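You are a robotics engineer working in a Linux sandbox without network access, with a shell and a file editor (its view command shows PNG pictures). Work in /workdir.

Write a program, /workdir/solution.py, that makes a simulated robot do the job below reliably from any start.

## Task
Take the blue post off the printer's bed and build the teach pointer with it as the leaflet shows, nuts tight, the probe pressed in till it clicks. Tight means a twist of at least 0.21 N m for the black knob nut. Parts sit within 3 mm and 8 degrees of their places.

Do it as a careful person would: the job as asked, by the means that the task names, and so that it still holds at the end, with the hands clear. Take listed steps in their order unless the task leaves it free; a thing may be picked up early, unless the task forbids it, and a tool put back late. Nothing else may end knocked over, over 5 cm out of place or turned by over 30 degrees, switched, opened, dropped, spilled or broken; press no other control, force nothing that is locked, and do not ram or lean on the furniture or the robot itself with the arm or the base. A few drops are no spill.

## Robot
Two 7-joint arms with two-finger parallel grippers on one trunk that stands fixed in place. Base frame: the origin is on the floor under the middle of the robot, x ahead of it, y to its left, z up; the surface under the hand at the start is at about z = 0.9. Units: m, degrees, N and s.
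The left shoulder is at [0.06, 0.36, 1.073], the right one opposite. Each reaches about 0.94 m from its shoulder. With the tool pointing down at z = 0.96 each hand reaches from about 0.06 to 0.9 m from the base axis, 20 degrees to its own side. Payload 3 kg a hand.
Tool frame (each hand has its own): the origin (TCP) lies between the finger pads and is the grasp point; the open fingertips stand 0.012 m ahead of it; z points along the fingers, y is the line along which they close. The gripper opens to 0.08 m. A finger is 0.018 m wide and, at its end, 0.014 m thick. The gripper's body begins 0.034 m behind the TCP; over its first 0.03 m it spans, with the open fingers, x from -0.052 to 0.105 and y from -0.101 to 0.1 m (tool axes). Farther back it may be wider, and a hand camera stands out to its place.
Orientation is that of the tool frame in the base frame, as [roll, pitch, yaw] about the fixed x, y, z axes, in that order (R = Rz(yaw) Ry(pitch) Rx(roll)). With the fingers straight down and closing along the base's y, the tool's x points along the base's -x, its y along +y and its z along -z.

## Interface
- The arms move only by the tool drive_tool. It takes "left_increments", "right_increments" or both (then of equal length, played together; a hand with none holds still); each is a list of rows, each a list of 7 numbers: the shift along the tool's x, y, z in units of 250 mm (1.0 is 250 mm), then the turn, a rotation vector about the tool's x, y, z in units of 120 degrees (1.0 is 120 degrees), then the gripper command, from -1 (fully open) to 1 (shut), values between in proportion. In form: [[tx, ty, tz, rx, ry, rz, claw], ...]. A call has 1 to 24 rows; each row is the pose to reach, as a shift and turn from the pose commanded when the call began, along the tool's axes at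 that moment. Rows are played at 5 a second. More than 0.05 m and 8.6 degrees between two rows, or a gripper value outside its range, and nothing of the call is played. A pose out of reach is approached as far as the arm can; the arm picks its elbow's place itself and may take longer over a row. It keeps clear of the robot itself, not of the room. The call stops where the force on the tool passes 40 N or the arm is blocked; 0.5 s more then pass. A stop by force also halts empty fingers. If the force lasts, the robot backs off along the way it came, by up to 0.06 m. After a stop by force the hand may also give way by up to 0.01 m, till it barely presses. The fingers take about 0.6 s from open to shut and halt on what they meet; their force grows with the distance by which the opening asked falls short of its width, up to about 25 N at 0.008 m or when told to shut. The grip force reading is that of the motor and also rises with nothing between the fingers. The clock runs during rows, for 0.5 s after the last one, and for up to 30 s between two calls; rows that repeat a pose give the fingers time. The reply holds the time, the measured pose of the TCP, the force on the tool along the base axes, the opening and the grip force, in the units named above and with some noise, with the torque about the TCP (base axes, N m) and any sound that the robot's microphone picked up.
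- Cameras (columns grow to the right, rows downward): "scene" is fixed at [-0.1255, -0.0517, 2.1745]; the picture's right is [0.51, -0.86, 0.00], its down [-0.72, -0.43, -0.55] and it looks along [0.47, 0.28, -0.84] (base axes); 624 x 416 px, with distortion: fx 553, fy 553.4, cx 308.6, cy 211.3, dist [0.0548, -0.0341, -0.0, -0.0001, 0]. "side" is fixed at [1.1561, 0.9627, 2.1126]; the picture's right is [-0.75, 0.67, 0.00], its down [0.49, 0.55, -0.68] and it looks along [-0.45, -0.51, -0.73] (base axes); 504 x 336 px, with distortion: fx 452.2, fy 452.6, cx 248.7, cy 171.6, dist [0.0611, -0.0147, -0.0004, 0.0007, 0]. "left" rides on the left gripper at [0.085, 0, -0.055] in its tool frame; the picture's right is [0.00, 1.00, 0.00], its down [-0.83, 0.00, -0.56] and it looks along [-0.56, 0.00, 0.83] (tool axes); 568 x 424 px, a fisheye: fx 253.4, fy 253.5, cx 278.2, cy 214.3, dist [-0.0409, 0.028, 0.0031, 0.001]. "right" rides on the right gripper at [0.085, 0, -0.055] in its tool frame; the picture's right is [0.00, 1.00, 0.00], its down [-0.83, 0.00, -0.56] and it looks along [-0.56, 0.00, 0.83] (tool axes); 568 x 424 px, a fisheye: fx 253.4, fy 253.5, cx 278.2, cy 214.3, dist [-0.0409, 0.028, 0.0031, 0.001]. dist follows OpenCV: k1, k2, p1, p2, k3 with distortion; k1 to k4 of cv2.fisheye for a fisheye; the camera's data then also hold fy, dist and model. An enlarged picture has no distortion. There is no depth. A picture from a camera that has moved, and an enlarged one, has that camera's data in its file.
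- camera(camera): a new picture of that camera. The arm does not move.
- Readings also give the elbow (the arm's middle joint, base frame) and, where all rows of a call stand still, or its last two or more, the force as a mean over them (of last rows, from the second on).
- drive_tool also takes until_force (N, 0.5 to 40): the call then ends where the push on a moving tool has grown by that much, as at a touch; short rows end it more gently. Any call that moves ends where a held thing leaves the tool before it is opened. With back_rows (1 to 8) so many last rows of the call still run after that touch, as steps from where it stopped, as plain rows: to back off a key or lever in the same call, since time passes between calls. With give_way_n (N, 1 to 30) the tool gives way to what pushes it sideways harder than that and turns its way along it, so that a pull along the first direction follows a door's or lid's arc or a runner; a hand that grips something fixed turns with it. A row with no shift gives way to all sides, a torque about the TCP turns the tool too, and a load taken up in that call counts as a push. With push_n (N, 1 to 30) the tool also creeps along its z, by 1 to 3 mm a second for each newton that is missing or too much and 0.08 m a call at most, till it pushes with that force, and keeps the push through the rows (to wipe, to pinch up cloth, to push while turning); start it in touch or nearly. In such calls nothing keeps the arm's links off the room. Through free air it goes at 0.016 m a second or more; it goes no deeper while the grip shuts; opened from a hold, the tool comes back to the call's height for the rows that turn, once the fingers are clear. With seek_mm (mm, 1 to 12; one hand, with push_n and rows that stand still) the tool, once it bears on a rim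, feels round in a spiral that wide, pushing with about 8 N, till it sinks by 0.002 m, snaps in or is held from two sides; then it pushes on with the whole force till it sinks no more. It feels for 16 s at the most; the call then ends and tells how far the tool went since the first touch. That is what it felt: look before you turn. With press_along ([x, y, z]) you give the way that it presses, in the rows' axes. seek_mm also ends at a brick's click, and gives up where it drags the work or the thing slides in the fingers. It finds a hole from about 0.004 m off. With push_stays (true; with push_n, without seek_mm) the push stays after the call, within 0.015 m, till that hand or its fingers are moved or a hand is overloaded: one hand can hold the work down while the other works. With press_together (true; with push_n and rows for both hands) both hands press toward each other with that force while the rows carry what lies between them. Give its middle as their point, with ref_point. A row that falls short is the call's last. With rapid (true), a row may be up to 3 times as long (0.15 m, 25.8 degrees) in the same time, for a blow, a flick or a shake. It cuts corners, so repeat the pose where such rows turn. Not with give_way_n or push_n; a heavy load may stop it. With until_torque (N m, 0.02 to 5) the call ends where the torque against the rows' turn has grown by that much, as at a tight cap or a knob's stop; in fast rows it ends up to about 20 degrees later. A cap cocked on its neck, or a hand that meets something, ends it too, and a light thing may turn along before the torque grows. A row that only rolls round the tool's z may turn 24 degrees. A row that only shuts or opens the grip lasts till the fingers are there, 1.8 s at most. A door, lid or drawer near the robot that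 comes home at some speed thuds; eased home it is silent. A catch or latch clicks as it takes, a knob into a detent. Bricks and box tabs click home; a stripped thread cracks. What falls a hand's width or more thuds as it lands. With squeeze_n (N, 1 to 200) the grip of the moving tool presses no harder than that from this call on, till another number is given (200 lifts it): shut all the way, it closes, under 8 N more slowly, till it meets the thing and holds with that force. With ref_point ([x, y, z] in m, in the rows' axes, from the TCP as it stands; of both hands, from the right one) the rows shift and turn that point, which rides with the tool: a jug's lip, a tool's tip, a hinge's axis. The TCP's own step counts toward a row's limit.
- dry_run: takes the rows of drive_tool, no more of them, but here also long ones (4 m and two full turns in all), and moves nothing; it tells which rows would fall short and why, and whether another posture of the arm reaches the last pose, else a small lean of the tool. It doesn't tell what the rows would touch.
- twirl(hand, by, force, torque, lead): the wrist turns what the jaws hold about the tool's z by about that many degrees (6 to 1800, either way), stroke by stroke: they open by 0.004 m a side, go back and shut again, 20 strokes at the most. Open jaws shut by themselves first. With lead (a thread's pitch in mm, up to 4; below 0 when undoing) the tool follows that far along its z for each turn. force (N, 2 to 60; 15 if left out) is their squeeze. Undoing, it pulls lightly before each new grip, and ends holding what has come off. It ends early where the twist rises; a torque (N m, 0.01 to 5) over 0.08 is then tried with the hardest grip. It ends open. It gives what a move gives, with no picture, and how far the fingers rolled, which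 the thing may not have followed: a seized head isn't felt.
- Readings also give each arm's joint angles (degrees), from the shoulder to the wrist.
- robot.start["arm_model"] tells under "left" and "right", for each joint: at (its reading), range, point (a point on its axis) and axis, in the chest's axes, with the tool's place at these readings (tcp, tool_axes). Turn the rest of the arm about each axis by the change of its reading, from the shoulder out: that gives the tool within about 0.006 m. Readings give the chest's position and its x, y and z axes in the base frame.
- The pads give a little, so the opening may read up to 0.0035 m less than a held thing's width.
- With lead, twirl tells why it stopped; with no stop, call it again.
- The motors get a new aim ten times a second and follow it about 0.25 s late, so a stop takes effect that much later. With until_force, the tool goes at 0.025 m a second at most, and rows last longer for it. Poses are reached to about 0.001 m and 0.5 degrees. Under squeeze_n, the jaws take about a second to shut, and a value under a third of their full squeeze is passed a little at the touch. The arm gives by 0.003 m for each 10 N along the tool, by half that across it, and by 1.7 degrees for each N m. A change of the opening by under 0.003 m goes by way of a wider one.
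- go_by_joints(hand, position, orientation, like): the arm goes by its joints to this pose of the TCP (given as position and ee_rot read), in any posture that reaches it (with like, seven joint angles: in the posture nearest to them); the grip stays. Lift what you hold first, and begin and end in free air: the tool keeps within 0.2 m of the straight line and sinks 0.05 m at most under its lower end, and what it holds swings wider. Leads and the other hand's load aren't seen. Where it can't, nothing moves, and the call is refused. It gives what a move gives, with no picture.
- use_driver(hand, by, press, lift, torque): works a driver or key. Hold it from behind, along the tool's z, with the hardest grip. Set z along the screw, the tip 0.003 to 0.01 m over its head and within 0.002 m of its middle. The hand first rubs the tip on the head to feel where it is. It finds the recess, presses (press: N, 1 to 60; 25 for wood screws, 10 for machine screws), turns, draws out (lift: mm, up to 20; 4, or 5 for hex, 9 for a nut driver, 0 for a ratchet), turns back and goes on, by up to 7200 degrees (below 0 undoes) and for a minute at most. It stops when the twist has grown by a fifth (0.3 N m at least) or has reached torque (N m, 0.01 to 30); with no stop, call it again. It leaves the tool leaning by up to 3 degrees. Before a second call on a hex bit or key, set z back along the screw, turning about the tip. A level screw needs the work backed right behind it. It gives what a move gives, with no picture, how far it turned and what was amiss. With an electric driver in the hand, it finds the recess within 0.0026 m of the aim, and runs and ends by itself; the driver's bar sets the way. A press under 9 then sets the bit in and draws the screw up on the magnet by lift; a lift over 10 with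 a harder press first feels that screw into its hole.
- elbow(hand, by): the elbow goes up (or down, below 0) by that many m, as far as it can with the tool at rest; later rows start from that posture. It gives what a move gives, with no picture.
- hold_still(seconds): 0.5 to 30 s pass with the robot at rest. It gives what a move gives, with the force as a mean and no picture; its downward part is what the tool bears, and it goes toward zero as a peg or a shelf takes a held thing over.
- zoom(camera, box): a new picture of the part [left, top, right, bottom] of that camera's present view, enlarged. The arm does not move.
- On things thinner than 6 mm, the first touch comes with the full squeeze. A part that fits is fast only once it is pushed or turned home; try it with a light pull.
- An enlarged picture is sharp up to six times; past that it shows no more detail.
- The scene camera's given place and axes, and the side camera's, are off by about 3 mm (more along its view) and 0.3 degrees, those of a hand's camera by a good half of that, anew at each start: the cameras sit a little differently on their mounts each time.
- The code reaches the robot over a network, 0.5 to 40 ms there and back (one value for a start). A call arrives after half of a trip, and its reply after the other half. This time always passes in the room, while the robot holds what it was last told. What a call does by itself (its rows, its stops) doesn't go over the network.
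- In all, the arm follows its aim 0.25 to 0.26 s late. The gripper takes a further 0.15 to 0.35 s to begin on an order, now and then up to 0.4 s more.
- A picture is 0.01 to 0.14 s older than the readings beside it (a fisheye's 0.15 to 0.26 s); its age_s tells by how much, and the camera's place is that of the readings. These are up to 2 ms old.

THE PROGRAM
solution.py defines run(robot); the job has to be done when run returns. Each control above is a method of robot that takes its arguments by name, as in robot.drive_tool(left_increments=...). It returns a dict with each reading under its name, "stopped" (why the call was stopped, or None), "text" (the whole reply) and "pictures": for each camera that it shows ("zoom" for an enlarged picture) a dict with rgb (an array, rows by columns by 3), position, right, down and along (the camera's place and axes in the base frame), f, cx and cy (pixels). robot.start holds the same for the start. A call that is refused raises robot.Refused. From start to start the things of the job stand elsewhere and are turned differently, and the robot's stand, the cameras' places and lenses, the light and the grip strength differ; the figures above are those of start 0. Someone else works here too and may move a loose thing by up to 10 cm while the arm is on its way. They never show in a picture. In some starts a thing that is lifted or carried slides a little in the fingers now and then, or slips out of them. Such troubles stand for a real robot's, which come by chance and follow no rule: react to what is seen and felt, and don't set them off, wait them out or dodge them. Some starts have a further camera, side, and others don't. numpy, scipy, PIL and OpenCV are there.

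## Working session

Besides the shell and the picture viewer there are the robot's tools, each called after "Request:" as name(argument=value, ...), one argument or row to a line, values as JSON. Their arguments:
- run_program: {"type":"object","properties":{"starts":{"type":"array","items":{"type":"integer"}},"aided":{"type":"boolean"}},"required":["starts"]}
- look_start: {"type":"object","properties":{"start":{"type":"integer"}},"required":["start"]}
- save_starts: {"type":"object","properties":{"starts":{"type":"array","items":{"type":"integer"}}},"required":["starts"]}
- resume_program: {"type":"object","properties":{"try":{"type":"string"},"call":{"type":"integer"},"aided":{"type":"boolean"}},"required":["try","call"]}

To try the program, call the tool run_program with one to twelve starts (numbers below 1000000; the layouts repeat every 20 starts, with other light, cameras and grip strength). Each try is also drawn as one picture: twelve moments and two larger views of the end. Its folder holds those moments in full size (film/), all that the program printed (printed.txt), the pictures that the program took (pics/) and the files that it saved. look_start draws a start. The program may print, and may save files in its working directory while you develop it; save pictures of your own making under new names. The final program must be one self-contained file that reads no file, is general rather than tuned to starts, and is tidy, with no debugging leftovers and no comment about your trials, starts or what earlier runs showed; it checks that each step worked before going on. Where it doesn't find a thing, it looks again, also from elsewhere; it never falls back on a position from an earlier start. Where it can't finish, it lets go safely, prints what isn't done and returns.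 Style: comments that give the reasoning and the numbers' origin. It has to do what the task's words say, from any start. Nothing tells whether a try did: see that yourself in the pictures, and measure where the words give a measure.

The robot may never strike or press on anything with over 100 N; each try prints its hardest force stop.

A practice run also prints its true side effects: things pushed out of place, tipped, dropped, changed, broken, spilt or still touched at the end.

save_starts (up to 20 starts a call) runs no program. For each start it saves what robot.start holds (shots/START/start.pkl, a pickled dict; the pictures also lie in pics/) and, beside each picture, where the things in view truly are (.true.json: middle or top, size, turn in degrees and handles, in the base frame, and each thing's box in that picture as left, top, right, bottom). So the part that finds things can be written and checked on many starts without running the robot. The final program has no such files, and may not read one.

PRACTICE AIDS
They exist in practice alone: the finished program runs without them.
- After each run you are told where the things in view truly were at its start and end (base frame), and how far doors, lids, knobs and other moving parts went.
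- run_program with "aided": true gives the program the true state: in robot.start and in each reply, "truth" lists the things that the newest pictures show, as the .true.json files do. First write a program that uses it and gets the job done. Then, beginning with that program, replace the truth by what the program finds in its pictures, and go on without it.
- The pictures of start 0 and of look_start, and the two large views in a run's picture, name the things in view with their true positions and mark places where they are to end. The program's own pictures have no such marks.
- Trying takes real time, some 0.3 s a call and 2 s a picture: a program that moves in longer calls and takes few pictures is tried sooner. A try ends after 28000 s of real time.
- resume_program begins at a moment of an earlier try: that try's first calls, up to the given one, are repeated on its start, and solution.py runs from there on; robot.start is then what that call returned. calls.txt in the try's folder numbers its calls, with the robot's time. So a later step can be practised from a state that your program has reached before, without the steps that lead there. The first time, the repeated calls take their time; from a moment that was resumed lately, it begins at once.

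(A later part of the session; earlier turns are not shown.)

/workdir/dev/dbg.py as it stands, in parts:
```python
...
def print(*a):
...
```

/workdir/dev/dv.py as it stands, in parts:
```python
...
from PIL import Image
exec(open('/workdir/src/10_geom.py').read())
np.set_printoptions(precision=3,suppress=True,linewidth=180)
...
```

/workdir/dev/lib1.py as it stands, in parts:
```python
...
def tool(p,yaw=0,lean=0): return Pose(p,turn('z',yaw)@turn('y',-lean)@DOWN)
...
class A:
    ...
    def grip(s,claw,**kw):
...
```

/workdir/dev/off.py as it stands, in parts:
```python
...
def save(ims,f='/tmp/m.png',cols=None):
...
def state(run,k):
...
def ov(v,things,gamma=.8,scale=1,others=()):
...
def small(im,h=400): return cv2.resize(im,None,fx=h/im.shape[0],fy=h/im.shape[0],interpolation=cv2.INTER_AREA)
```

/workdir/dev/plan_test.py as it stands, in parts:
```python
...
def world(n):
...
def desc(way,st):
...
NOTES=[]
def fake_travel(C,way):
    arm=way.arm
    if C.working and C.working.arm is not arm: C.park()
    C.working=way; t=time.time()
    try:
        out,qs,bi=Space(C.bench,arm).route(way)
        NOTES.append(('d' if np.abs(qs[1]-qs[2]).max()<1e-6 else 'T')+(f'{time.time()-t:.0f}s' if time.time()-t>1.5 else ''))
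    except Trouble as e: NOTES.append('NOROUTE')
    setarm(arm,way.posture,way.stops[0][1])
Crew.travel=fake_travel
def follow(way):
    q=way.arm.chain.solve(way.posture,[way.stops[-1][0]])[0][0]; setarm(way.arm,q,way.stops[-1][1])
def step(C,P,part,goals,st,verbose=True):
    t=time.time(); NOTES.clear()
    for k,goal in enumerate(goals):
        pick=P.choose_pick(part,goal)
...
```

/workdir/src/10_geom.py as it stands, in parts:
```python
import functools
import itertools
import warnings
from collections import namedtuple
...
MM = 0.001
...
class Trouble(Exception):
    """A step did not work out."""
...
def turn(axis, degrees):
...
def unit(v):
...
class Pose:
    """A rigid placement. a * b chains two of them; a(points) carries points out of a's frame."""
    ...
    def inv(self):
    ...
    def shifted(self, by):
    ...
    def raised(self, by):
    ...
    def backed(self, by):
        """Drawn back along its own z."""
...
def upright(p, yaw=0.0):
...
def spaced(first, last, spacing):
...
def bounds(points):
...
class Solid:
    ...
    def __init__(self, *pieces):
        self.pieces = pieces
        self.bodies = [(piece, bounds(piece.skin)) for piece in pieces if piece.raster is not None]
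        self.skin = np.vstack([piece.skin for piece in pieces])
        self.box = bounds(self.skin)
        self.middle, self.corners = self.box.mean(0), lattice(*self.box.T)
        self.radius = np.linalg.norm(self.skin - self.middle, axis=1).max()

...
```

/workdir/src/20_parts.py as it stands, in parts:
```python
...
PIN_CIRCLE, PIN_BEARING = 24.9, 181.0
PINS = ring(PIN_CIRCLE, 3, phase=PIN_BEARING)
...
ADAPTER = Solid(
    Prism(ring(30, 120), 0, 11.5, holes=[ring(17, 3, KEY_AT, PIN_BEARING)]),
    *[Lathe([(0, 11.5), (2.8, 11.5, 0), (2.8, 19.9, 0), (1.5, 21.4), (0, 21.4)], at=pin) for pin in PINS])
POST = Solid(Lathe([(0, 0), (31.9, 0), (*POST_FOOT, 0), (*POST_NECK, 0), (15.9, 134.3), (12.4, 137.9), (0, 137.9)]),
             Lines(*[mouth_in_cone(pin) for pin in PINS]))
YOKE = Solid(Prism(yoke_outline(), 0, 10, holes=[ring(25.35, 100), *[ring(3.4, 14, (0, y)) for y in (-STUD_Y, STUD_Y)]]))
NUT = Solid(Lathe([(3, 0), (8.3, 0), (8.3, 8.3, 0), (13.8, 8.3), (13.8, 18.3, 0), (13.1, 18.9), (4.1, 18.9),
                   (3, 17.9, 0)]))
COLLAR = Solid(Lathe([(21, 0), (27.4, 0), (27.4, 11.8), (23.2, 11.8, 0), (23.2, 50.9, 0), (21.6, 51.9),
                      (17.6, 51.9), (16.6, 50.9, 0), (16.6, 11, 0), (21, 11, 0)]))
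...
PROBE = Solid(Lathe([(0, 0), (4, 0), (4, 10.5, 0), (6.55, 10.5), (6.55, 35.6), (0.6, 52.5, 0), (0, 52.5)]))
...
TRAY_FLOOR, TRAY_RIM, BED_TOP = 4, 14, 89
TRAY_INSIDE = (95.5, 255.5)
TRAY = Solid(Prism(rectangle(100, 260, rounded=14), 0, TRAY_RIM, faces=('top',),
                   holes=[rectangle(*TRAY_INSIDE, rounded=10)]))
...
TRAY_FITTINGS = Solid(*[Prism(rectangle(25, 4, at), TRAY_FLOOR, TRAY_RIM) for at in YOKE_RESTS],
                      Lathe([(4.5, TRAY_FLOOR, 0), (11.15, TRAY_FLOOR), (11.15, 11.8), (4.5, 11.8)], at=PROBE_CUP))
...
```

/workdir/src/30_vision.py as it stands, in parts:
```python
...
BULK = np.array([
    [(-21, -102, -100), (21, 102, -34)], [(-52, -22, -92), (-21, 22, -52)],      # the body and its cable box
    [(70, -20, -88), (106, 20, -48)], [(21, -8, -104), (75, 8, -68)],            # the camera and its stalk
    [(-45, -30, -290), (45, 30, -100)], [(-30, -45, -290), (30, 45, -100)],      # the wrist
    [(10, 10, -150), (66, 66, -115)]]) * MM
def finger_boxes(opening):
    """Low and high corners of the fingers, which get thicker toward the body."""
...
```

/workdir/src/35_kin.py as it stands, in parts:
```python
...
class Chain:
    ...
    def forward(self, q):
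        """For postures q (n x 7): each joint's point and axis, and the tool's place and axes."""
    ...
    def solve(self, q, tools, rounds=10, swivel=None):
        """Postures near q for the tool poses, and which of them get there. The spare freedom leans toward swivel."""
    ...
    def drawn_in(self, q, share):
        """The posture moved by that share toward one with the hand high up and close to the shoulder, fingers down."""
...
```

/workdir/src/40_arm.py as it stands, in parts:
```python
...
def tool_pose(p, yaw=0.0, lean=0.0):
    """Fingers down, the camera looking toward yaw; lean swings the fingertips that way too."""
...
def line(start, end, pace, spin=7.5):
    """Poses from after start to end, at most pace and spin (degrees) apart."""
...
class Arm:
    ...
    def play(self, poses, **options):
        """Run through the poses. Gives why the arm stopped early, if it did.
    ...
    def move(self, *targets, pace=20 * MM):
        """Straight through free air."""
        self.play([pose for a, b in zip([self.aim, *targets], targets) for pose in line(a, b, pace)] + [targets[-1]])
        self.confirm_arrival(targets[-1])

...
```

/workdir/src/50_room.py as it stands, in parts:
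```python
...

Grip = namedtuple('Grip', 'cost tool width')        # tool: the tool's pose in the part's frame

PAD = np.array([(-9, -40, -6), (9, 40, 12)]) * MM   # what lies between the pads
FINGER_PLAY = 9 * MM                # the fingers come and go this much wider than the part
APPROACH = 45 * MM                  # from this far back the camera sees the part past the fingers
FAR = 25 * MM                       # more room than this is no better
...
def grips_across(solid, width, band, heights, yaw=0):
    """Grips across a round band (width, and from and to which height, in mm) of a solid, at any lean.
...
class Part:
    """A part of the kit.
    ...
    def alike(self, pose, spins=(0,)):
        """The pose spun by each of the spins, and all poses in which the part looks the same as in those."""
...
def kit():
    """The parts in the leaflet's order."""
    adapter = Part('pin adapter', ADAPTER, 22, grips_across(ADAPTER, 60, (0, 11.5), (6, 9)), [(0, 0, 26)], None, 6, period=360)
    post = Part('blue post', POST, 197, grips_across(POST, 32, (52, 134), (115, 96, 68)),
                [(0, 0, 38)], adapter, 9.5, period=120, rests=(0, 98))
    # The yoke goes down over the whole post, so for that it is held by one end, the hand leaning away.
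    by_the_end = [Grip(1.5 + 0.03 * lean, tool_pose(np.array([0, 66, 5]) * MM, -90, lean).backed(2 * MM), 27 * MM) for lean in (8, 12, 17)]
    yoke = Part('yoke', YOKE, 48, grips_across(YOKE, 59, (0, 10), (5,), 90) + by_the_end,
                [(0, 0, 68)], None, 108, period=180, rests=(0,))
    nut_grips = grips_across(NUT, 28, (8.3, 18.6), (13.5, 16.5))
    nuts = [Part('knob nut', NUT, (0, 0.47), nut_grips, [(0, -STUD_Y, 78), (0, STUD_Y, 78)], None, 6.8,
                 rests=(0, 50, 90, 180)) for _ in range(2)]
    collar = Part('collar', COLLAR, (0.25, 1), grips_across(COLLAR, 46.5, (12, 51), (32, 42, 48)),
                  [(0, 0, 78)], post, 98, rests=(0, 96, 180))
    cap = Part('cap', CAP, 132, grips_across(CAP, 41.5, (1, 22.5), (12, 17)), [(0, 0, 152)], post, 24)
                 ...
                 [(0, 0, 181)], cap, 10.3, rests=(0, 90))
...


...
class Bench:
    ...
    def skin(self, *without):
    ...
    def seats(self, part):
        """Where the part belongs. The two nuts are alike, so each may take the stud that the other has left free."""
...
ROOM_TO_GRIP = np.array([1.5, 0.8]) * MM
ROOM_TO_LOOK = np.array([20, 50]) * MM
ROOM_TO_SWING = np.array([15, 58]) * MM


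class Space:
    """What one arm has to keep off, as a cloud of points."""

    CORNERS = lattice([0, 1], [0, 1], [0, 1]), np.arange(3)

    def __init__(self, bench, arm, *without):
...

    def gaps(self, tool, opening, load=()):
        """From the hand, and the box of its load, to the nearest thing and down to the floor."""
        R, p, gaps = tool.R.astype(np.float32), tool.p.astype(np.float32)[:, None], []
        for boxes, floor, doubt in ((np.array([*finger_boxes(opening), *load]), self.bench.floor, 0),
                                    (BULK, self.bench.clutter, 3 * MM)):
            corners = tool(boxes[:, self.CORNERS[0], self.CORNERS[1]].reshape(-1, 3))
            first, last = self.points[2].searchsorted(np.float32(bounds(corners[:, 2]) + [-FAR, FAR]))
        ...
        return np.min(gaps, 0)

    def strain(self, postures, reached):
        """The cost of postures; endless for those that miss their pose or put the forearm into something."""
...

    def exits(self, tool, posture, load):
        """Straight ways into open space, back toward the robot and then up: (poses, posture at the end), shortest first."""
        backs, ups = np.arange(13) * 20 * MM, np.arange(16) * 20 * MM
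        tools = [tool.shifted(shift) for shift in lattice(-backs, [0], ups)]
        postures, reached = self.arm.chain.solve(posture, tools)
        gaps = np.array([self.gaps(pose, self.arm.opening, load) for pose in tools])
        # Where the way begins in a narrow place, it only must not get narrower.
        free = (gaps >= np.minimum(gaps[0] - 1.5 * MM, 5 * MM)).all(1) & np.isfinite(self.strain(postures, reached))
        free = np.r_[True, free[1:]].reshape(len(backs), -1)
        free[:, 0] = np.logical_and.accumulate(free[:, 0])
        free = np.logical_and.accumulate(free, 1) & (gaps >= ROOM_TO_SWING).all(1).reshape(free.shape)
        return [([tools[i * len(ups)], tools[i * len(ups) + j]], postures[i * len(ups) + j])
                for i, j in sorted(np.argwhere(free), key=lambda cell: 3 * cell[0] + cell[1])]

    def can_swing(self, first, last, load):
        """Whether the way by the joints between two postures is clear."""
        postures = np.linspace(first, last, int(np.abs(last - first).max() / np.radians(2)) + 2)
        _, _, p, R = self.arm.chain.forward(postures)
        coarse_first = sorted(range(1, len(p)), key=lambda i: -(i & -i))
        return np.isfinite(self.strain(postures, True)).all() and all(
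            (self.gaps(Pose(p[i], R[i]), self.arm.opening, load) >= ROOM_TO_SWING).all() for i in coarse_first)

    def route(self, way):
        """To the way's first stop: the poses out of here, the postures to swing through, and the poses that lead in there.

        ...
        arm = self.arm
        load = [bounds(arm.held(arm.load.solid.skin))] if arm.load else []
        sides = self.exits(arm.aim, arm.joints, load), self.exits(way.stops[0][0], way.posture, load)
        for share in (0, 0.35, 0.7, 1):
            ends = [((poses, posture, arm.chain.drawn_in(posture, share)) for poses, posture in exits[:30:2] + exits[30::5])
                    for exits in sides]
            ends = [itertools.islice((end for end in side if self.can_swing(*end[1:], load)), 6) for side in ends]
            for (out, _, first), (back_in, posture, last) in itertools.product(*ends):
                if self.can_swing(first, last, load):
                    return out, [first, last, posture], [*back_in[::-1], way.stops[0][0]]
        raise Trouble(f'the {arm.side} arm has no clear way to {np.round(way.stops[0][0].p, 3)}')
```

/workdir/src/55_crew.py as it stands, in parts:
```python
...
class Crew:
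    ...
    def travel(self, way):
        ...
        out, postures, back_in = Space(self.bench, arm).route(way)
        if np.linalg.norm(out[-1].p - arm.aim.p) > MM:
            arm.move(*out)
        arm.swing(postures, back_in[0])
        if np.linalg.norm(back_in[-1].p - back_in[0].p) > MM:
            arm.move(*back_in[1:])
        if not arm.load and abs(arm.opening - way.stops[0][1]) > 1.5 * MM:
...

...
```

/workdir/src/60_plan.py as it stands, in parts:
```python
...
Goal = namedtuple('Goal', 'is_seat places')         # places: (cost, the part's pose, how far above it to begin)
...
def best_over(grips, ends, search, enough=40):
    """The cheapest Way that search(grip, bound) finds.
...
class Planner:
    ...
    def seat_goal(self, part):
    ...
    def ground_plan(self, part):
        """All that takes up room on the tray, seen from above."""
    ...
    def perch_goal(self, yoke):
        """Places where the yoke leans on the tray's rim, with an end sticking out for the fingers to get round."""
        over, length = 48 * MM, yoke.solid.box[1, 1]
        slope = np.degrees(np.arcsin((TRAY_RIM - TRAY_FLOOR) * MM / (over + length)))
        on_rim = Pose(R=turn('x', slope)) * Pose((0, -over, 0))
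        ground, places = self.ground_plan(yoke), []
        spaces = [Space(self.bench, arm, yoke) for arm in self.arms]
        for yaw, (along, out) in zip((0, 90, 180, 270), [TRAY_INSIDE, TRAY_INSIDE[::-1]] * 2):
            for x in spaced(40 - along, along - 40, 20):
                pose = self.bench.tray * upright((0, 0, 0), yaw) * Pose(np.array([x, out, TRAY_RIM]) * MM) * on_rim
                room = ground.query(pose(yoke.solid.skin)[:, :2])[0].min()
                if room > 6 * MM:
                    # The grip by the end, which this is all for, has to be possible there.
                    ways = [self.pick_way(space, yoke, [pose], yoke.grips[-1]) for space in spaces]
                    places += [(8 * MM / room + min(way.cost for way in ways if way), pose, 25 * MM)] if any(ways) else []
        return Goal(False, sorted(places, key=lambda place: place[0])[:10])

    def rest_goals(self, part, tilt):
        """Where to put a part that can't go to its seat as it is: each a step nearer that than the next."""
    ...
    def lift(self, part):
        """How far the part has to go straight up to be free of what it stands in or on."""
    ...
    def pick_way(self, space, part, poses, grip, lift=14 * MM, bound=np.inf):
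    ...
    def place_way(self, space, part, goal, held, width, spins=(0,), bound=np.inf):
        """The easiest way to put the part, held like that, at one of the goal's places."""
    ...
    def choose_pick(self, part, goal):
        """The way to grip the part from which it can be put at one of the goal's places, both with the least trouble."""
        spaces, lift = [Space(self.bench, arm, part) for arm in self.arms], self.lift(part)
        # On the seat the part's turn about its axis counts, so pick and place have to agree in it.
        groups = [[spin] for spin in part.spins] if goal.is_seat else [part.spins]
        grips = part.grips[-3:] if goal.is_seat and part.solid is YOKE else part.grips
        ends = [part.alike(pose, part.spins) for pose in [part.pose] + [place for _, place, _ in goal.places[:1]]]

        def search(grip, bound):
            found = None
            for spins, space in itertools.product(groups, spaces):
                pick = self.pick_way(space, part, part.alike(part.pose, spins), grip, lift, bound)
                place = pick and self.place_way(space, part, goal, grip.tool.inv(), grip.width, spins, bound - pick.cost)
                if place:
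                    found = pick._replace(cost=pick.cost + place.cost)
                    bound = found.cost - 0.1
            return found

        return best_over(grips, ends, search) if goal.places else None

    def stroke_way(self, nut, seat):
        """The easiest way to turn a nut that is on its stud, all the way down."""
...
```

```bash
cd /workdir; export OMP_NUM_THREADS=1; pkill -f plan_test; tail -5 /tmp/pa.txt; python3 - <<'EOF'
def sub(f,a,b):
    s=open(f).read(); assert s.count(a)==1,(f,a,s.count(a)); open(f,'w').write(s.replace(a,b))
sub('src/50_room.py','''    def gaps(self, tool, opening, load=()):
        """From the hand, and the box of its load, to the nearest thing and down to the floor."""
        R, p, gaps = tool.R.astype(np.float32), tool.p.astype(np.float32)[:, None], []
        for boxes, floor, doubt in ((np.array([*finger_boxes(opening), *load]), self.bench.floor, 0),
                                    (BULK, self.bench.clutter, 3 * MM)):
''','''    def gaps(self, tool, opening, load=None):
        """From the hand, and the points of its load, to the nearest thing and down to the floor."""
        R, p, gaps = tool.R.astype(np.float32), tool.p.astype(np.float32)[:, None], []
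        if load is not None:
            load = tool(load)
            gaps.append([self.tree.query(load, distance_upper_bound=FAR)[0].min(), (load[:, 2] - self.bench.floor(load)).min()])
        for boxes, floor, doubt in ((finger_boxes(opening), self.bench.floor, 0), (BULK, self.bench.clutter, 3 * MM)):
''')
sub('src/50_room.py','''load = [bounds(arm.held(arm.load.solid.skin))] if arm.load else []''','''load = arm.held(arm.load.solid.sparse_skin) if arm.load else None''')
sub('src/10_geom.py','''        self.box = bounds(self.skin)
''','''        self.sparse_skin = self.skin[np.unique(np.round(self.skin / (7 * MM)), axis=0, return_index=True)[1]]
        self.box = bounds(self.skin)
''')
sub('dev/plan_test.py',"""    except Trouble as e: NOTES.append('NOROUTE')
""","""    except Trouble as e:
        S=Space(C.bench,arm); load=arm.held(arm.load.solid.sparse_skin) if arm.load else None
        NOTES.append(f'NOROUTE({len(S.exits(arm.aim,arm.joints,load))},{len(S.exits(way.stops[0][0],way.posture,load))})')
        for t,q in ((arm.aim,arm.joints),(way.stops[0][0],way.posture)):
            if not S.exits(t,q,load):
                ts=[t.raised(k*.02) for k in range(7)]; qs,ok=arm.chain.solve(q,ts)
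                print('      up', np.degrees(q).round(), ok*1, S.strain(qs,ok), (np.array([S.gaps(x,arm.opening,load) for x in ts]).T*1000).round().tolist())
""")
EOF
python3 -c "
exec(open('dev/off.py').read())
print([len(s.sparse_skin) for s in (POST,NUT,YOKE,ADAPTER,COLLAR,PROBE)])"
(python3 dev/plan_test.py 0 2 4 > /tmp/pa.txt 2>&1 &  python3 dev/plan_test.py 12 13 14 > /tmp/pb.txt 2>&1; wait); grep -hE "^[0-9]|FAIL|NO|None|Error|no truth| up " /tmp/pa.txt /tmp/pb.txt
```

```text
     stroke l c2.1 (-2,62,98) yaw-60 lean33 100 4.8s d
   collar       g0 l c1.9 (-30,-117,47) yaw-158 lean-0 -> l c1.4 (0,0,150) yaw-165 lean-0 6.4s T d
   cap          g0 l c1.9 (122,39,13) yaw-10 lean-20 -> l c0.9 (1,-1,169) yaw-45 lean-20 3.4s NOROUTE NOROUTE
   probe        g0 l c0.5 (30,-205,32) yaw-75 lean-0 -> l c0.3 (0,0,213) yaw-60 lean-0 3.0s d d
   guard        g0 l c1.3 (72,-270,34) yaw-99 lean-0 -> l c1.1 (0,0,229) yaw-120 lean-0 4.0s d d
[479, 68, 224, 179, 336, 53]
0 [0.35 0.13]
      up [  18.   -2.   -0.  127.   16.   98. -161.] [1 1 1 1 1 1 1] [0.05 0.05 0.05 0.07 0.1  0.15 0.2 ] [[14.0, 3.0, -11.0, -19.0, -21.0, -20.0, -9.0], [70.0, 90.0, 110.0, 130.0, 150.0, 170.0, 190.0]]
     stroke r c2.4 (-4,61,98) yaw150 lean-33 100 3.4s NOROUTE(0,124) T
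      up [ 39.  46.  40.  78. -24.  86.  17.] [1 1 1 1 1 1 1] [0.32 0.3  0.15 0.14 0.14 0.14 0.14] [[7.0, 4.0, 10.0, 9.0, 10.0, 22.0, 22.0], [14.0, 34.0, 54.0, 74.0, 94.0, 114.0, 134.0]]
   cap          g0 r c2.1 (-35,112,17) yaw63 lean-20 -> r c0.9 (1,1,169) yaw45 lean-20 2.8s d NOROUTE(0,130)
2 [ 0.4  -0.07]
      up [ 21.  19.   0. 111.  13.  80.  19.] [1 1 1 1 1 1 1] [0.2  0.2  0.21 0.21 0.21 0.22 0.22] [[6.0, 20.0, 20.0, 15.0, -2.0, -18.0, -32.0], [14.0, 34.0, 54.0, 74.0, 94.0, 114.0, 134.0]]
   knob nut     g0 r c2.9 (110,-65,18) yaw-3 lean-33 -> r c1.3 (-4,63,100) yaw135 lean-33 5.8s d d NOROUTE(0,203)
4 [0.55 0.03]
   FAIL knob nut [100.   1.] 12 8.9s
12 [0.35 0.03]
      up [  32.   25.   40.  113.  -31.   42. -135.] [1 1 1 1 1 1 1] [0.19 0.18 0.17 0.16 0.16 0.16 0.16] [[7.0, 5.0, 4.0, 3.0, 8.0, 14.0, 18.0], [25.0, 45.0, 65.0, 85.0, 105.0, 125.0, 145.0]]
   pin adapter  g1 r c2.4 (-72,198,16) yaw-163 lean-10 -> r c1.3 (-59,205,16) yaw-135 lean-10 9.7s d NOROUTE(13,0)
      up [ 69.  22.  -0. 105.   0.  53. 113.] [1 1 1 1 1 1 1] [1.24 1.2  1.16 1.   1.   1.   0.99] [[5.0, 1.0, 1.0, 1.0, 1.0, 5.0, 10.0], [47.0, 67.0, 87.0, 107.0, 127.0, 147.0, 167.0]]
      up [ 68.  24.  -0. 106.   0.  49. 113.] [1 1 1 1 1 1 1] [1.25 1.25 1.23 1.19 1.14 1.   1.  ] [[10.0, 9.0, 4.0, 1.0, 1.0, 1.0, 1.0], [14.0, 34.0, 54.0, 74.0, 94.0, 114.0, 134.0]]
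   pin adapter  g0 r c3.8 (-54,203,14) yaw-45 lean0 -> r c1.6 (-1,5,40) yaw105 lean0 4.6s NOROUTE(12,0) NOROUTE(0,60)
   knob nut     g0 l c3.2 (78,34,26) yaw4 lean-45 -> l c1.3 (2,-60,104) yaw-30 lean-45 5.1s NOROUTE(93,1) NOROUTE(1,4)
   knob nut     g0 l c6.2 (-133,-119,11) yaw-159 lean-4 -> l c4.1 (-3,63,100) yaw-60 lean45 1.9s d NOROUTE(169,1)
13 [ 0.5  -0.02]
   FAIL pin adapter [-69. 226.] 0 8.1s
      up [ 47.  53. -40.  65.  22. 117. -14.] [1 1 1 1 1 1 1] [0.61 0.67 0.82 1.17 1.83 2.52 2.79] [[9.0, 5.0, -3.0, -1.0, -10.0, -21.0, -32.0], [35.0, 55.0, 75.0, 95.0, 115.0, 135.0, 155.0]]
      up [ 53.  47. -42.  79.  21. 109. -15.] [1 1 1 1 1 1 1] [0.49 0.42 0.45 0.51 0.6  0.71 0.82] [[4.0, 7.0, 13.0, 15.0, 4.0, -9.0, -20.0], [14.0, 34.0, 54.0, 74.0, 94.0, 114.0, 134.0]]
   knob nut     g0 r c6.2 (69,-117,23) yaw23 lean-45 -> r c2.2 (2,-60,101) yaw-30 lean-45 5.3s NOROUTE(205,0) NOROUTE(0,9)
      up [27. 38.  0. 77. 13. 80. 36.] [1 1 1 1 1 1 1] [0.06 0.05 0.19 0.21 0.23 0.23 0.23] [[7.0, 6.0, -11.0, -28.0, -28.0, -28.0, -25.0], [47.0, 67.0, 87.0, 107.0, 127.0, 147.0, 167.0]]
      up [28. 37.  0. 83. 13. 76. 36.] [1 1 1 1 1 1 1] [0.2  0.06 0.06 0.05 0.05 0.05 0.04] [[11.0, 11.0, 17.0, 1.0, -15.0, -18.0, -19.0], [14.0, 34.0, 54.0, 74.0, 94.0, 114.0, 134.0]]
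   cap          g0 l c1.8 (121,28,15) yaw12 lean-20 -> l c0.9 (1,-0,171) yaw-15 lean-20 2.8s NOROUTE(206,0) NOROUTE(0,178)
14 [0.45 0.03]
      up [ 61.  30.  -0.  93.   0.  57. -71.] [1 1 1 1 1 1 1] [0.06 0.05 0.05 0.04 0.04 0.04 0.03] [[4.0, -0.0, -0.0, -0.0, -0.0, 4.0, 10.0], [47.0, 67.0, 87.0, 107.0, 127.0, 147.0, 167.0]]
      up [ 61.  32.  -0.  94.   0.  54. -71.] [1 1 1 1 1 1 1] [0.07 0.06 0.05 0.05 0.04 0.04 0.04] [[6.0, 6.0, 1.0, -0.0, -0.0, -0.0, 0.0], [14.0, 34.0, 54.0, 74.0, 94.0, 114.0, 134.0]]
   pin adapter  g0 r c3.2 (-60,208,14) yaw132 lean-0 -> r c1.5 (-2,4,40) yaw-60 lean-0 2.3s NOROUTE(15,0) NOROUTE(0,30)
```

```bash
cd /workdir; export OMP_NUM_THREADS=1; python3 - <<'EOF'
def sub(f,a,b):
    s=open(f).read(); assert s.count(a)==1,(f,a,s.count(a)); open(f,'w').write(s.replace(a,b))
s=open('src/50_room.py').read()
i=s.index('    def exits(self'); j=s.index('    def can_swing(')
s=s[:i]+'''    def exits(self, tool, posture, load):
        """Ways into open space, in steps along the base's axes, upward where they can: (poses, posture at the end)."""
        steps = [np.array(step) for step in [(0, 0, 1), (-1, 0, 0), (0, 1, 0), (0, -1, 0), (1, 0, 0)]]
        # Where the way begins in a narrow place, it only must not get narrower.
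        least = np.minimum(self.gaps(tool, self.arm.opening, load) - MM, 5 * MM)
        queue, seen, found = [(0, (0, 0, 0), [], posture)], set(), []
        while queue and len(seen) < 1500 and len(found) < 40:
            cost, cell, before, posture = heapq.heappop(queue)
            path = [*before, np.array(cell) * EXIT_STEP]
            if (self.gaps(tool.shifted(path[-1]), self.arm.opening, load) >= ROOM_TO_SWING).all():
                found.append(([tool.shifted(shift) for shift in corners_of(path)], posture))
            cells = [tuple(cell + step) for step in steps]
            tools = [tool.shifted(np.array(cell) * EXIT_STEP) for cell in cells]
            postures, reached = self.arm.chain.solve(posture, tools, 3)
            for next_cell, pose, posture, strain, price in zip(cells, tools, postures, self.strain(postures, reached), (-1, 0.7, 1, 1, 1.3)):
                if next_cell not in seen and next_cell[2] * EXIT_STEP < 0.3:
                    seen.add(next_cell)
                    gaps = self.gaps(pose, self.arm.opening, load)
                    if (gaps >= least).all() and np.isfinite(strain):
                        heapq.heappush(queue, (cost + price + 6 * MM / max(gaps[0], MM), next_cell, path, posture))
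        return found

'''+s[j:]
s=s.replace("for poses, posture in exits[:30:2] + exits[30::5])","for poses, posture in exits[::3])")
s=s.replace("return out, [first, last, posture], [*back_in[::-1], way.stops[0][0]]","return out, [first, last, posture], back_in[::-1]")
s=s.replace('''ROOM_TO_SWING = np.array([15, 58]) * MM
''','''ROOM_TO_SWING = np.array([15, 58]) * MM
EXIT_STEP = 12 * MM


def corners_of(path):
    """The path's ends, and the points at which it turns."""
    return path[:1] + [b for a, b, c in zip(path, path[1:], path[2:]) if not np.allclose(b - a, c - b)] + path[1:][-1:]
''')
open('src/50_room.py','w').write(s)
sub('src/10_geom.py','import itertools\n','import heapq\nimport itertools\n')
sub('src/55_crew.py','''        if np.linalg.norm(out[-1].p - arm.aim.p) > MM:
            arm.move(*out)
''','''        if out[1:]:
            arm.move(*out[1:])
''')
sub('src/55_crew.py','''        if np.linalg.norm(back_in[-1].p - back_in[0].p) > MM:
''','''        if back_in[1:]:
''')
sub('src/40_arm.py','''        """Straight through free air."""
        self.play([pose for a, b in zip([self.aim, *targets], targets) for pose in line(a, b, pace)] + [targets[-1]])
''','''        """Straight through free air. The arm lags, so a row is repeated at each corner."""
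        self.play([pose for a, b in zip([self.aim, *targets], targets) for pose in [*line(a, b, pace), b]])
''')
EOF
cat > /tmp/r2.py <<'EOF'
__name__='x'
exec(open('dev/plan_test.py').read())
for n in (1,10,15):
    r,C,B,st=world(n); P=Planner(B,C.arms)
    for p in B.parts[:2]: p.pose=B.seats(p)[0]
    y=B.parts[2]; print(n,y.pose.p[:2]-st,y.pose.yaw,y.pose.p[2], P.lift(y))
    g=P.perch_goal(y); print([(round(c,1),((p.p[:2]-st)*1000).round().tolist()) for c,p,_ in g.places])
    for a in C.arms:
        S=Space(B,a,y)
        print([ (w and round(w.cost,1)) for gr in y.grips[:14] for w in [P.pick_way(S,y,y.alike(y.pose),gr,P.lift(y))]])
    gr=y.grips[0]
    for pose in y.alike(y.pose):
        t=pose*gr.tool; qs,ok=a.chain.postures([t])
        print([ (S.gaps(x,gr.width+FINGER_PLAY)*1000).round(1) for x in (t,t.backed(.02),t.backed(.045))],ok,S.strain(qs,ok))
EOF
python3 /tmp/r2.py
```

```text
1 [0.04 0.16] 0.0 0.914 0.014
[(np.float64(2.9), [-58.0, 176.0]), (np.float64(3.2), [38.0, 157.0]), (np.float64(3.7), [-29.0, -208.0])]
[np.float64(2.5), np.float64(2.8), np.float64(2.4), None, np.float64(2.4), None, None, None, None, None, None, None, np.float64(2.5), np.float64(2.8)]
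[np.float64(2.3), np.float64(2.9), np.float64(2.1), None, None, None, None, None, None, None, None, None, np.float64(2.3), np.float64(2.9)]
[array([2. , 5.5]), array([ 9.1, 25.5]), array([22. , 50.5])] [ True  True  True  True  True] [0.43 0.43 0.43 0.74 0.36]
[array([2. , 5.5]), array([15.5, 25.5]), array([22. , 50.5])] [False False False  True False] [ inf  inf  inf 1.47  inf]
10 [0.03 0.16] 0.0 0.914 0.014
[(np.float64(3.0), [-58.0, 176.0]), (np.float64(3.2), [38.0, 157.0])]
[np.float64(2.4), np.float64(2.5), np.float64(2.3), None, np.float64(2.4), None, None, None, None, None, None, None, np.float64(2.4), np.float64(2.5)]
[np.float64(2.3), np.float64(2.9), np.float64(2.1), None, None, None, None, None, None, None, None, None, np.float64(2.3), np.float64(2.9)]
[array([2. , 5.5]), array([ 9.1, 25.5]), array([22. , 50.5])] [ True  True  True  True  True] [0.41 0.4  0.41 0.76 0.34]
[array([2. , 5.5]), array([15.5, 25.5]), array([22. , 50.5])] [False False False  True False] [ inf  inf  inf 1.44  inf]
15 [0.04 0.16] 0.0 0.914 0.014
[(np.float64(3.3), [38.0, 157.0])]
[np.float64(3.3), np.float64(3.2), np.float64(3.2), None, np.float64(3.3), None, None, None, None, None, None, None, np.float64(3.3), np.float64(3.2)]
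[np.float64(2.5), np.float64(2.8), np.float64(2.4), None, None, None, None, None, None, None, None, None, np.float64(2.4), np.float64(2.7)]
[array([2. , 5.5]), array([ 9.1, 25.5]), array([22. , 50.5])] [ True  True  True  True  True] [0.53 0.53 0.53 0.81 0.56]
[array([2. , 5.5]), array([15.5, 25.5]), array([22. , 50.5])] [False False False  True False] [ inf  inf  inf 1.18  inf]
```

```bash
cd /workdir; export OMP_NUM_THREADS=1; cat > dev/ed.py <<'EOF'
def sub(f,a,b):
    f='/workdir/src/'+f if not '/' in f else f
    s=open(f).read(); assert s.count(a)==1,(f,a,s.count(a)); open(f,'w').write(s.replace(a,b))
def between(f,a,b,new):
    f='/workdir/src/'+f if not '/' in f else f
    s=open(f).read(); assert s.count(a)==1,(f,a,s.count(a)); i=s.index(a); j=s.index(b,i+1) if b else len(s); open(f,'w').write(s[:i]+new+s[j:])
EOF
python3 - <<'EOF'
exec(open('dev/ed.py').read())
sub('50_room.py',"Grip = namedtuple('Grip', 'cost tool width')        # tool: the tool's pose in the part's frame",
"# tool: the tool's pose in the part's frame. The same grip can be had every so many degrees round the part.\nGrip = namedtuple('Grip', 'cost tool width every', defaults=[15])")
sub('50_room.py',"""    adapter = Part('pin adapter', ADAPTER, 22, grips_across(ADAPTER, 60, (0, 11.5), (6, 9)), [(0, 0, 26)], None, 6, period=360)
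""","""    # Where the tray's rim leaves no room beside the adapter, the fingertips take two of its pins instead.
    by_two_pins = [Grip(1.5 + 0.03 * abs(lean), tool_pose(np.r_[PINS[1:].mean(0), 12.8 + 0.17 * abs(lean)] * MM, PIN_BEARING + flip, lean)
                        .backed(12 * MM), 48.5 * MM, 120) for flip in (0, 180) for lean in (0, 10, -10)]
    adapter = Part('pin adapter', ADAPTER, 22, grips_across(ADAPTER, 60, (0, 11.5), (6, 9)) + by_two_pins,
                   [(0, 0, 26)], None, 6, period=360)
""")
between('60_plan.py',"        # On the seat the part's turn about its axis counts","        return best_over(grips, ends, search) if goal",
'''        grips = part.grips[-3:] if goal.is_seat and part.solid is YOKE else part.grips
        ends = [part.alike(pose, part.spins) for pose in [part.pose] + [place for _, place, _ in goal.places[:1]]]

        def search(grip, bound):
            found, spins = None, [spin for spin in part.spins if spin % grip.every == 0]
            # On the seat the part's turn about its axis counts, so pick and place have to agree in it.
            pairs = [([spin], [spin]) for spin in spins] if goal.is_seat else [(spins, part.spins)]
            for (here, there), space in itertools.product(pairs, spaces):
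                pick = self.pick_way(space, part, part.alike(part.pose, here), grip, lift, bound)
                place = pick and self.place_way(space, part, goal, grip.tool.inv(), grip.width, there, bound - pick.cost)
                if place:
                    found = pick._replace(cost=pick.cost + place.cost)
                    bound = found.cost - 0.1
            return found

''')
between('60_plan.py',"            for x in spaced(40 - along","        return Goal(False, sorted(places",
'''            for x in spaced(38 - along, along - 38, 10):
                pose = self.bench.tray * upright((0, 0, 0), yaw) * Pose(np.array([x, out, TRAY_RIM]) * MM) * on_rim
                room = ground.query(pose(yoke.solid.sparse_skin)[:, :2])[0].min()
                tool = pose * yoke.grips[0].tool
                if room > 6 * MM and spaces[0].gaps(tool, yoke.grips[0].width + FINGER_PLAY)[0] > ROOM_TO_GRIP[0]:
                    # The grip by the end, which this is all for, has to be possible there.
                    ways = [self.pick_way(space, yoke, [pose], yoke.grips[-2]) for space in spaces]
                    places += [(8 * MM / room + min(way.cost for way in ways if way), pose, 25 * MM)] if any(ways) else []
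''')
sub('60_plan.py',"key=lambda place: place[0])[:10])","key=lambda place: place[0])[:16])")
EOF
(python3 dev/plan_test.py 0 1 2 15 > /tmp/pa.txt 2>&1 &  python3 dev/plan_test.py 10 12 13 14 > /tmp/pb.txt 2>&1; wait); grep -hE "^[0-9]|FAIL|NO|None|Error|no truth| up |yoke|adapter" /tmp/pa.txt /tmp/pb.txt
```

```text
0 [0.35 0.13]
   pin adapter  g0 r c1.9 (-49,189,16) yaw140 lean10 -> r c1.1 (1,-2,42) yaw120 lean10 6.2s d d
   FAIL yoke [ 35. 160.] 0 0.1s
1 [ 0.35 -0.02]
   blue post    g0 l c7.4 (358,26,159) yaw12 lean57 -> l c4.2 (-41,-188,74) yaw-75 lean57 6.3s NOROUTE(40,40) T2s
   pin adapter  g0 r c1.3 (-50,190,16) yaw125 lean-0 -> r c0.7 (0,0,42) yaw105 lean-0 6.5s T T d
   FAIL yoke [ 35. 160.] 0 0.2s
2 [ 0.4  -0.07]
   pin adapter  g0 r c1.3 (-50,190,16) yaw125 lean-0 -> r c0.7 (0,0,42) yaw105 lean-0 6.9s T d d
   FAIL yoke [ 35. 160.] 0 0.2s
15 [0.35 0.13]
   blue post    g0 l c3.3 (307,-23,186) yaw-27 lean45 -> l c2.0 (-54,-161,101) yaw135 lean45 7.4s NOROUTE(40,40) NOROUTE(40,40)
   pin adapter  g0 r c3.8 (-47,191,25) yaw147 lean-0 -> r c1.4 (-6,11,51) yaw-59 lean-0 5.8s T T T
   FAIL yoke [ 35. 160.] 0 0.1s
10 [0.4  0.03]
   pin adapter  g0 r c1.2 (-50,190,16) yaw125 lean-0 -> r c0.6 (0,0,42) yaw105 lean-0 5.8s T T d
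   FAIL yoke [ 35. 160.] 0 0.1s
12 [0.35 0.03]
   pin adapter  g0 r c2.4 (-64,210,25) yaw63 lean-0 -> r c0.8 (-6,-11,51) yaw-119 lean-0 4.0s d d
   yoke         g1 l c4.1 (35,160,25) yaw-90 lean-0 -> l c2.4 (-56,-168,21) yaw-0 lean-5 2.6s d d
   yoke         g0 l c2.9 (-123,-168,18) yaw0 lean7 -> l c1.1 (0,66,75) yaw-90 lean12 0.9s d d
   knob nut     g0 l c3.2 (78,34,26) yaw4 lean-45 -> l c1.3 (2,-60,104) yaw-30 lean-45 10.7s NOROUTE(40,40) NOROUTE(40,40)
13 [ 0.5  -0.02]
   blue post    g0 l c4.2 (305,-31,184) yaw-36 lean57 -> l c2.3 (-36,-203,99) yaw-135 lean57 7.3s NOROUTE(40,40) NOROUTE(40,40)
   pin adapter  g0 r c2.1 (-62,216,25) yaw123 lean-0 -> r c0.7 (-6,11,51) yaw-59 lean-0 2.9s d d d
   yoke         g1 l c3.6 (35,160,25) yaw-90 lean-0 -> l c2.4 (-56,158,21) yaw180 lean5 2.5s d d
   yoke         g0 r c2.5 (-123,158,18) yaw0 lean7 -> r c0.7 (0,-66,75) yaw90 lean12 1.4s d d d
14 [0.45 0.03]
   pin adapter  g0 r c1.5 (-55,203,25) yaw-47 lean-0 -> r c0.5 (-6,11,51) yaw121 lean-0 2.6s d d
   yoke         g1 r c3.7 (35,160,25) yaw90 lean-0 -> r c2.4 (-56,158,21) yaw180 lean5 2.9s d T d
   yoke         g0 r c2.6 (-123,158,18) yaw0 lean7 -> r c0.7 (0,-66,75) yaw90 lean12 1.4s d d
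```

```bash
cd /workdir; export OMP_NUM_THREADS=1; python3 - <<'EOF'
exec(open('dev/ed.py').read())
between('50_room.py',"    def exits(self","    def can_swing(",
'''    def way_out(self, tool, posture, load):
        """Into open space, in steps along the base's axes, upward where that is free: (poses, posture at the end)."""
        steps, prices = np.array([(0, 0, 1), (-1, 0, 0), (0, 1, 0), (0, -1, 0), (1, 0, 0)]), (-0.5, 0.3, 1, 1, 1.3)
        # Where the way begins in a narrow place, it only must not get narrower.
        least = np.minimum(self.gaps(tool, self.arm.opening, load) - MM, 5 * MM)
        queue, seen = [(0, (0, 0, 0), [], posture)], {(0, 0, 0)}
        while queue and len(seen) < 2000:
            cost, cell, before, posture = heapq.heappop(queue)
            path = [*before, np.array(cell) * EXIT_STEP]
            if (self.gaps(tool.shifted(path[-1]), self.arm.opening, load) >= ROOM_TO_SWING).all():
                return [tool.shifted(shift) for shift in corners_of(path)], posture
            tools = [tool.shifted(path[-1] + step * EXIT_STEP) for step in steps]
            postures, reached = self.arm.chain.solve(posture, tools, 3)
            for cell, price, pose, posture, strain in zip(map(tuple, cell + steps), prices, tools, postures, self.strain(postures, reached)):
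                if cell not in seen and cell[2] * EXIT_STEP < 0.3:
                    seen.add(cell)
                    gaps = self.gaps(pose, self.arm.opening, load)
                    if (gaps >= least).all() and np.isfinite(strain):
                        heapq.heappush(queue, (cost + price + 6 * MM / max(gaps[0], MM), cell, path, posture))
        raise Trouble(f'the {self.arm.side} hand is hemmed in at {np.round(tool.p, 3)}')

    def exits(self, tool, posture, load):
        """Ways out that go on up, or back toward the robot, by different lengths; the shortest first."""
        poses, posture = self.way_out(tool, posture, load)
        exits = [(0, poses, posture)]
        for direction in unit([(0, 0, 1), (-1, 0, 1), (-1, 0, 0)]):
            tools = [poses[-1].shifted(length * direction) for length in np.arange(1, 17) * 15 * MM]
            postures, reached = self.arm.chain.solve(posture, tools)
            for k, strain in enumerate(self.strain(postures, reached)):
                if np.isinf(strain) or (self.gaps(tools[k], self.arm.opening, load) < ROOM_TO_SWING / [2, 1]).any():
                    break
                exits += [(k, [*poses, tools[k]], postures[k])] * (k % 4 == 3)
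        return [way[1:] for way in sorted(exits, key=lambda way: way[0])]

''')
sub('50_room.py',"for poses, posture in exits[::3])","for poses, posture in exits)")
sub('50_room.py',"if self.can_swing(*end[1:], load)), 6)","if self.can_swing(*end[1:], load)), 8)")
between('60_plan.py',"        over, length = 48 * MM","        return Goal(False, sorted(places",
'''        ground, places = self.ground_plan(yoke), []
        spaces = [Space(self.bench, arm, yoke) for arm in self.arms]
        for (yaw, (along, out)), over in itertools.product(zip((0, 90, 180, 270), [TRAY_INSIDE, TRAY_INSIDE[::-1]] * 2), (46, 33)):
            slope = np.degrees(np.arcsin((TRAY_RIM - TRAY_FLOOR) / (over + yoke.solid.box[1, 1] / MM)))
            on_rim = Pose(R=turn('x', slope)) * Pose((0, -over * MM, 0))
            for x in spaced(51 - along, along - 51, 12):
                pose = self.bench.tray * upright((0, 0, 0), yaw) * Pose(np.array([x, out, TRAY_RIM]) * MM) * on_rim
                room = ground.query(pose(yoke.solid.sparse_skin)[:, :2])[0].min()
                across, by_the_end = yoke.grips[0], yoke.grips[-2]
                if room > 6 * MM and spaces[0].gaps(pose * across.tool, across.width + FINGER_PLAY)[0] > ROOM_TO_GRIP[0]:
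                    ways = [self.pick_way(space, yoke, [pose], by_the_end) for space in spaces]
                    places += [(8 * MM / room + min(way.cost for way in ways if way), pose, 25 * MM)] if any(ways) else []
''')
sub('dev/plan_test.py',"""        NOTES.append(f'NOROUTE({len(S.exits(arm.aim,arm.joints,load))},{len(S.exits(way.stops[0][0],way.posture,load))})')
        for t,q in ((arm.aim,arm.joints),(way.stops[0][0],way.posture)):
            if not S.exits(t,q,load):
                ts=[t.raised(k*.02) for k in range(7)]; qs,ok=arm.chain.solve(q,ts)
                print('      up', np.degrees(q).round(), ok*1, S.strain(qs,ok), (np.array([S.gaps(x,arm.opening,load) for x in ts]).T*1000).round().tolist())
""","""        NOTES.append('NOROUTE '+str(e))
""")
EOF
(python3 dev/plan_test.py 0 1 2 15 > /tmp/pa.txt 2>&1 &  python3 dev/plan_test.py 10 12 13 4 > /tmp/pb.txt 2>&1; wait); grep -hE "^[0-9]|FAIL|NO|None|Error|no truth| up |yoke" /tmp/pa.txt /tmp/pb.txt
```

```text
0 [0.35 0.13]
   FAIL yoke [ 35. 160.] 0 0.2s
1 [ 0.35 -0.02]
   FAIL yoke [ 35. 160.] 0 0.2s
2 [ 0.4  -0.07]
   FAIL yoke [ 35. 160.] 0 0.2s
   knob nut     g0 r c2.9 (110,-65,18) yaw-3 lean-33 -> r c1.3 (-4,63,100) yaw135 lean-33 6.8s d NOROUTE the right arm has no clear way to [ 0.53 -0.14  0.96] d
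15 [0.35 0.13]
   pin adapter  g0 r c3.8 (-47,191,25) yaw147 lean-0 -> r c1.4 (-6,11,51) yaw-59 lean-0 5.3s d T NOROUTE the right arm has no clear way to [0.34 0.14 0.97]
   FAIL yoke [ 35. 160.] 0 0.2s
10 [0.4  0.03]
   yoke         g1 l c4.8 (35,160,25) yaw-90 lean-0 -> l c3.4 (-71,-99,22) yaw180 lean6 1.9s d d
   yoke         g0 l c2.6 (-138,-99,20) yaw0 lean6 -> l c0.9 (0,66,75) yaw-90 lean12 0.5s d d
12 [0.35 0.03]
   yoke         g1 l c3.1 (35,160,25) yaw-90 lean-0 -> l c1.4 (-71,-169,22) yaw-0 lean-6 1.7s d d
   yoke         g0 l c2.0 (-138,-169,20) yaw0 lean6 -> l c1.1 (0,66,75) yaw-90 lean12 0.4s d d
   knob nut     g0 l c3.2 (78,34,26) yaw4 lean-45 -> l c1.3 (2,-60,104) yaw-30 lean-45 5.0s NOROUTE the left arm has no clear way to [0.46 0.07 0.96] NOROUTE the left arm has no clear way to [ 0.35 -0.03  1.02]
   knob nut     g0 l c6.2 (-133,-119,11) yaw-159 lean-4 -> l c4.1 (-3,63,100) yaw-60 lean45 1.9s d NOROUTE the left arm has no clear way to [0.35 0.09 1.02]
13 [ 0.5  -0.02]
   yoke         g1 l c2.0 (35,160,25) yaw-90 lean-0 -> l c0.8 (-71,158,22) yaw180 lean6 2.3s d d
   yoke         g0 r c1.0 (-138,158,20) yaw0 lean6 -> r c0.7 (0,-66,75) yaw90 lean12 0.8s d d d
   knob nut     g0 r c6.2 (69,-117,23) yaw23 lean-45 -> r c2.2 (2,-60,101) yaw-30 lean-45 7.3s NOROUTE the right arm has no clear way to [ 0.6  -0.12  0.96] NOROUTE the right arm has no clear way to [ 0.5  -0.08  1.02]
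   cap          g0 l c1.8 (121,28,15) yaw12 lean-20 -> l c0.9 (1,-0,171) yaw-15 lean-20 3.3s NOROUTE the left arm has no clear way to [0.64 0.01 0.96] NOROUTE the left arm has no clear way to [ 0.5  -0.02  1.11]
4 [0.55 0.03]
   yoke         g1 l c1.8 (35,160,25) yaw-90 lean-0 -> l c0.8 (-71,158,22) yaw180 lean6 2.3s d d
   yoke         g0 r c1.0 (-138,158,20) yaw0 lean6 -> r c0.7 (0,-66,75) yaw90 lean12 0.8s d d d
   FAIL knob nut [100.   1.] 12 12.3s
```

```bash
cd /workdir; export OMP_NUM_THREADS=1; python3 - <<'EOF'
exec(open('dev/ed.py').read())
between('60_plan.py',"                across, by_the_end = yoke.grips[0]","        return Goal(False, sorted(places",
'''                if room > 6 * MM:
                    # Both grips have to be possible there: across the middle to put it down, by the end to take it on.
                    costs = [min([way.cost for space in spaces for way in [self.pick_way(space, yoke, poses, grip)] if way], default=np.inf)
                             for poses, grip in [(yoke.alike(pose), yoke.grips[0]), ([pose], yoke.grips[-2])]]
                    places += [(8 * MM / room + costs[1], pose, 25 * MM)] * bool(np.isfinite(costs).all())
''')
EOF
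cat > /tmp/r2.py <<'EOF'
__name__='x'
exec(open('dev/plan_test.py').read())
r,C,B,st=world(13); P=Planner(B,C.arms)
for p in B.parts[:6]: p.pose=B.seats(p)[0]
part=B.parts[6]; w=P.choose_pick(part,P.seat_goal(part)); print(desc(w,st)); arm=w.arm; S=Space(B,arm)
for poses,q in S.exits(w.stops[0][0],w.posture,None):
    qs=np.linspace(q,arm.chain.drawn_in(q,1),30); _,_,p,R=arm.chain.forward(qs)
    g=np.array([S.gaps(Pose(a,b),.08) for a,b in zip(p,R)])
    print([((x.p-poses[0].p)*1000).round().tolist() for x in poses[1:]],np.degrees(q).round(),np.isinf(S.strain(qs,True)).sum(),(g.min(0)*1000).round(),g[:,0].argmin())
EOF
python3 /tmp/r2.py
```

```text
l c1.8 (121,28,15) yaw12 lean-20
[[0.0, 0.0, 12.0], [-12.0, 0.0, 12.0]] [28. 35.  0. 80. 13. 80. 36.] 0 [-11.  59.] 2
```

```bash
cd /workdir; export OMP_NUM_THREADS=1; python3 - <<'EOF'
exec(open('dev/ed.py').read())
sub('50_room.py','''            if (self.gaps(tool.shifted(path[-1]), self.arm.opening, load) >= ROOM_TO_SWING).all():
''','''            if self.can_swing(posture, self.arm.chain.drawn_in(posture, 1), load):
''')
sub('50_room.py','''        """Into open space, in steps along the base's axes, upward where that is free: (poses, posture at the end)."""''',
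'''        """To where the arm can be drawn in, by steps along the base's axes, mostly up: (poses, posture at the end)."""''')
between('50_room.py',"        coarse_first = sorted(","    def route(",
'''        likeliest_first = sorted(range(len(p)), key=lambda i: (i > 3, -(i & -i)))
        return (all((self.gaps(Pose(p[i], R[i]), self.arm.opening, load) >= ROOM_TO_SWING).all() for i in likeliest_first)
                and np.isfinite(self.strain(postures, True)).all())

''')
EOF
(python3 dev/plan_test.py 0 1 2 15 3 5 > /tmp/pa.txt 2>&1 &  python3 dev/plan_test.py 10 12 13 16 17 18 > /tmp/pb.txt 2>&1; wait); grep -hE "^[0-9]|FAIL|NO|None|Error|no truth| up |yoke|[dT][0-9]+s" /tmp/pa.txt /tmp/pb.txt
```

```text
0 [0.35 0.13]
   FAIL yoke [ 35. 160.] 0 1.2s
1 [ 0.35 -0.02]
   FAIL yoke [ 35. 160.] 0 0.7s
2 [ 0.4  -0.07]
   FAIL yoke [ 35. 160.] 0 0.6s
15 [0.35 0.13]
   FAIL yoke [ 35. 160.] 0 0.3s
3 [0.35 0.08]
   yoke         g1 l c3.1 (35,160,25) yaw-90 lean-0 -> l c1.1 (-71,-193,22) yaw-0 lean-6 2.6s d d
   yoke         g0 l c1.6 (-138,-193,20) yaw0 lean6 -> l c1.4 (0,66,75) yaw-90 lean12 0.5s d d
5 [ 0.5  -0.02]
   yoke         g1 l c1.9 (35,160,25) yaw-90 lean-0 -> l c0.8 (-71,-181,22) yaw-0 lean-6 2.5s d d
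   yoke         g0 l c0.9 (-138,-181,20) yaw0 lean6 -> l c0.7 (0,66,75) yaw-90 lean12 0.5s d d
10 [0.4  0.03]
   yoke         g1 l c4.8 (35,160,25) yaw-90 lean-0 -> l c3.4 (-71,-99,22) yaw180 lean6 2.8s d d
   yoke         g0 l c2.6 (-138,-99,20) yaw0 lean6 -> l c0.9 (0,66,75) yaw-90 lean12 0.6s d d
12 [0.35 0.03]
   yoke         g1 l c2.5 (35,160,25) yaw-90 lean-0 -> l c0.8 (-71,-181,22) yaw-0 lean-6 2.9s d d
   yoke         g0 l c1.4 (-138,-181,20) yaw0 lean6 -> l c1.1 (0,66,75) yaw-90 lean12 0.5s d d
   knob nut     g0 l c3.2 (78,34,26) yaw4 lean-45 -> l c1.3 (2,-60,104) yaw-30 lean-45 8.6s d2s d2s
13 [ 0.5  -0.02]
   yoke         g1 l c2.0 (35,160,25) yaw-90 lean-0 -> l c0.8 (-71,158,22) yaw180 lean6 2.8s d d
   yoke         g0 r c1.0 (-138,158,20) yaw0 lean6 -> r c0.7 (0,-66,75) yaw90 lean12 0.7s d d d
16 [0.35 0.08]
   yoke         g1 r c2.7 (35,160,25) yaw90 lean-0 -> r c1.3 (-71,-134,22) yaw-0 lean-6 3.0s d T d
   yoke         g0 l c1.8 (-138,-134,20) yaw0 lean6 -> l c1.4 (0,66,75) yaw-90 lean12 0.6s d d d
17 [ 0.35 -0.02]
   yoke         g1 r c2.4 (35,160,25) yaw90 lean-0 -> r c1.0 (-71,169,22) yaw180 lean6 2.4s d T d
   yoke         g0 r c1.5 (-138,169,20) yaw0 lean6 -> r c1.1 (0,-66,75) yaw90 lean12 0.5s d d
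18 [0.55 0.03]
   yoke         g1 l c1.9 (35,160,25) yaw-90 lean-0 -> l c0.8 (-71,158,22) yaw180 lean6 2.5s d d d
   yoke         g0 r c1.0 (-138,158,20) yaw0 lean6 -> r c0.7 (0,-66,75) yaw90 lean12 0.7s d d d
```

```bash
cd /workdir; export OMP_NUM_THREADS=1; sed -i 's/^FINGER_PLAY = 9 \* MM/FINGER_PLAY = 7 * MM/' src/50_room.py; cat > /tmp/r3.py <<'EOF'
exec(open('dev/off.py').read())
ims=[]
for run,ks,true in (('029_start10',(8,9,10),(.39,.03)),('029_start1',(8,9,10),(.34,-.02))):
  for k in ks:
    v,C,B=state(run,k); T=upright([*true,.9]); im=ov(v,[(TRAY,T),(TRAY_FITTINGS,T)],gamma=.6); ims.append(small(im,560))
save(ims[:2]+ims[3:5],cols=2)
EOF
python3 /tmp/r3.py
```

```text
(no output)
```

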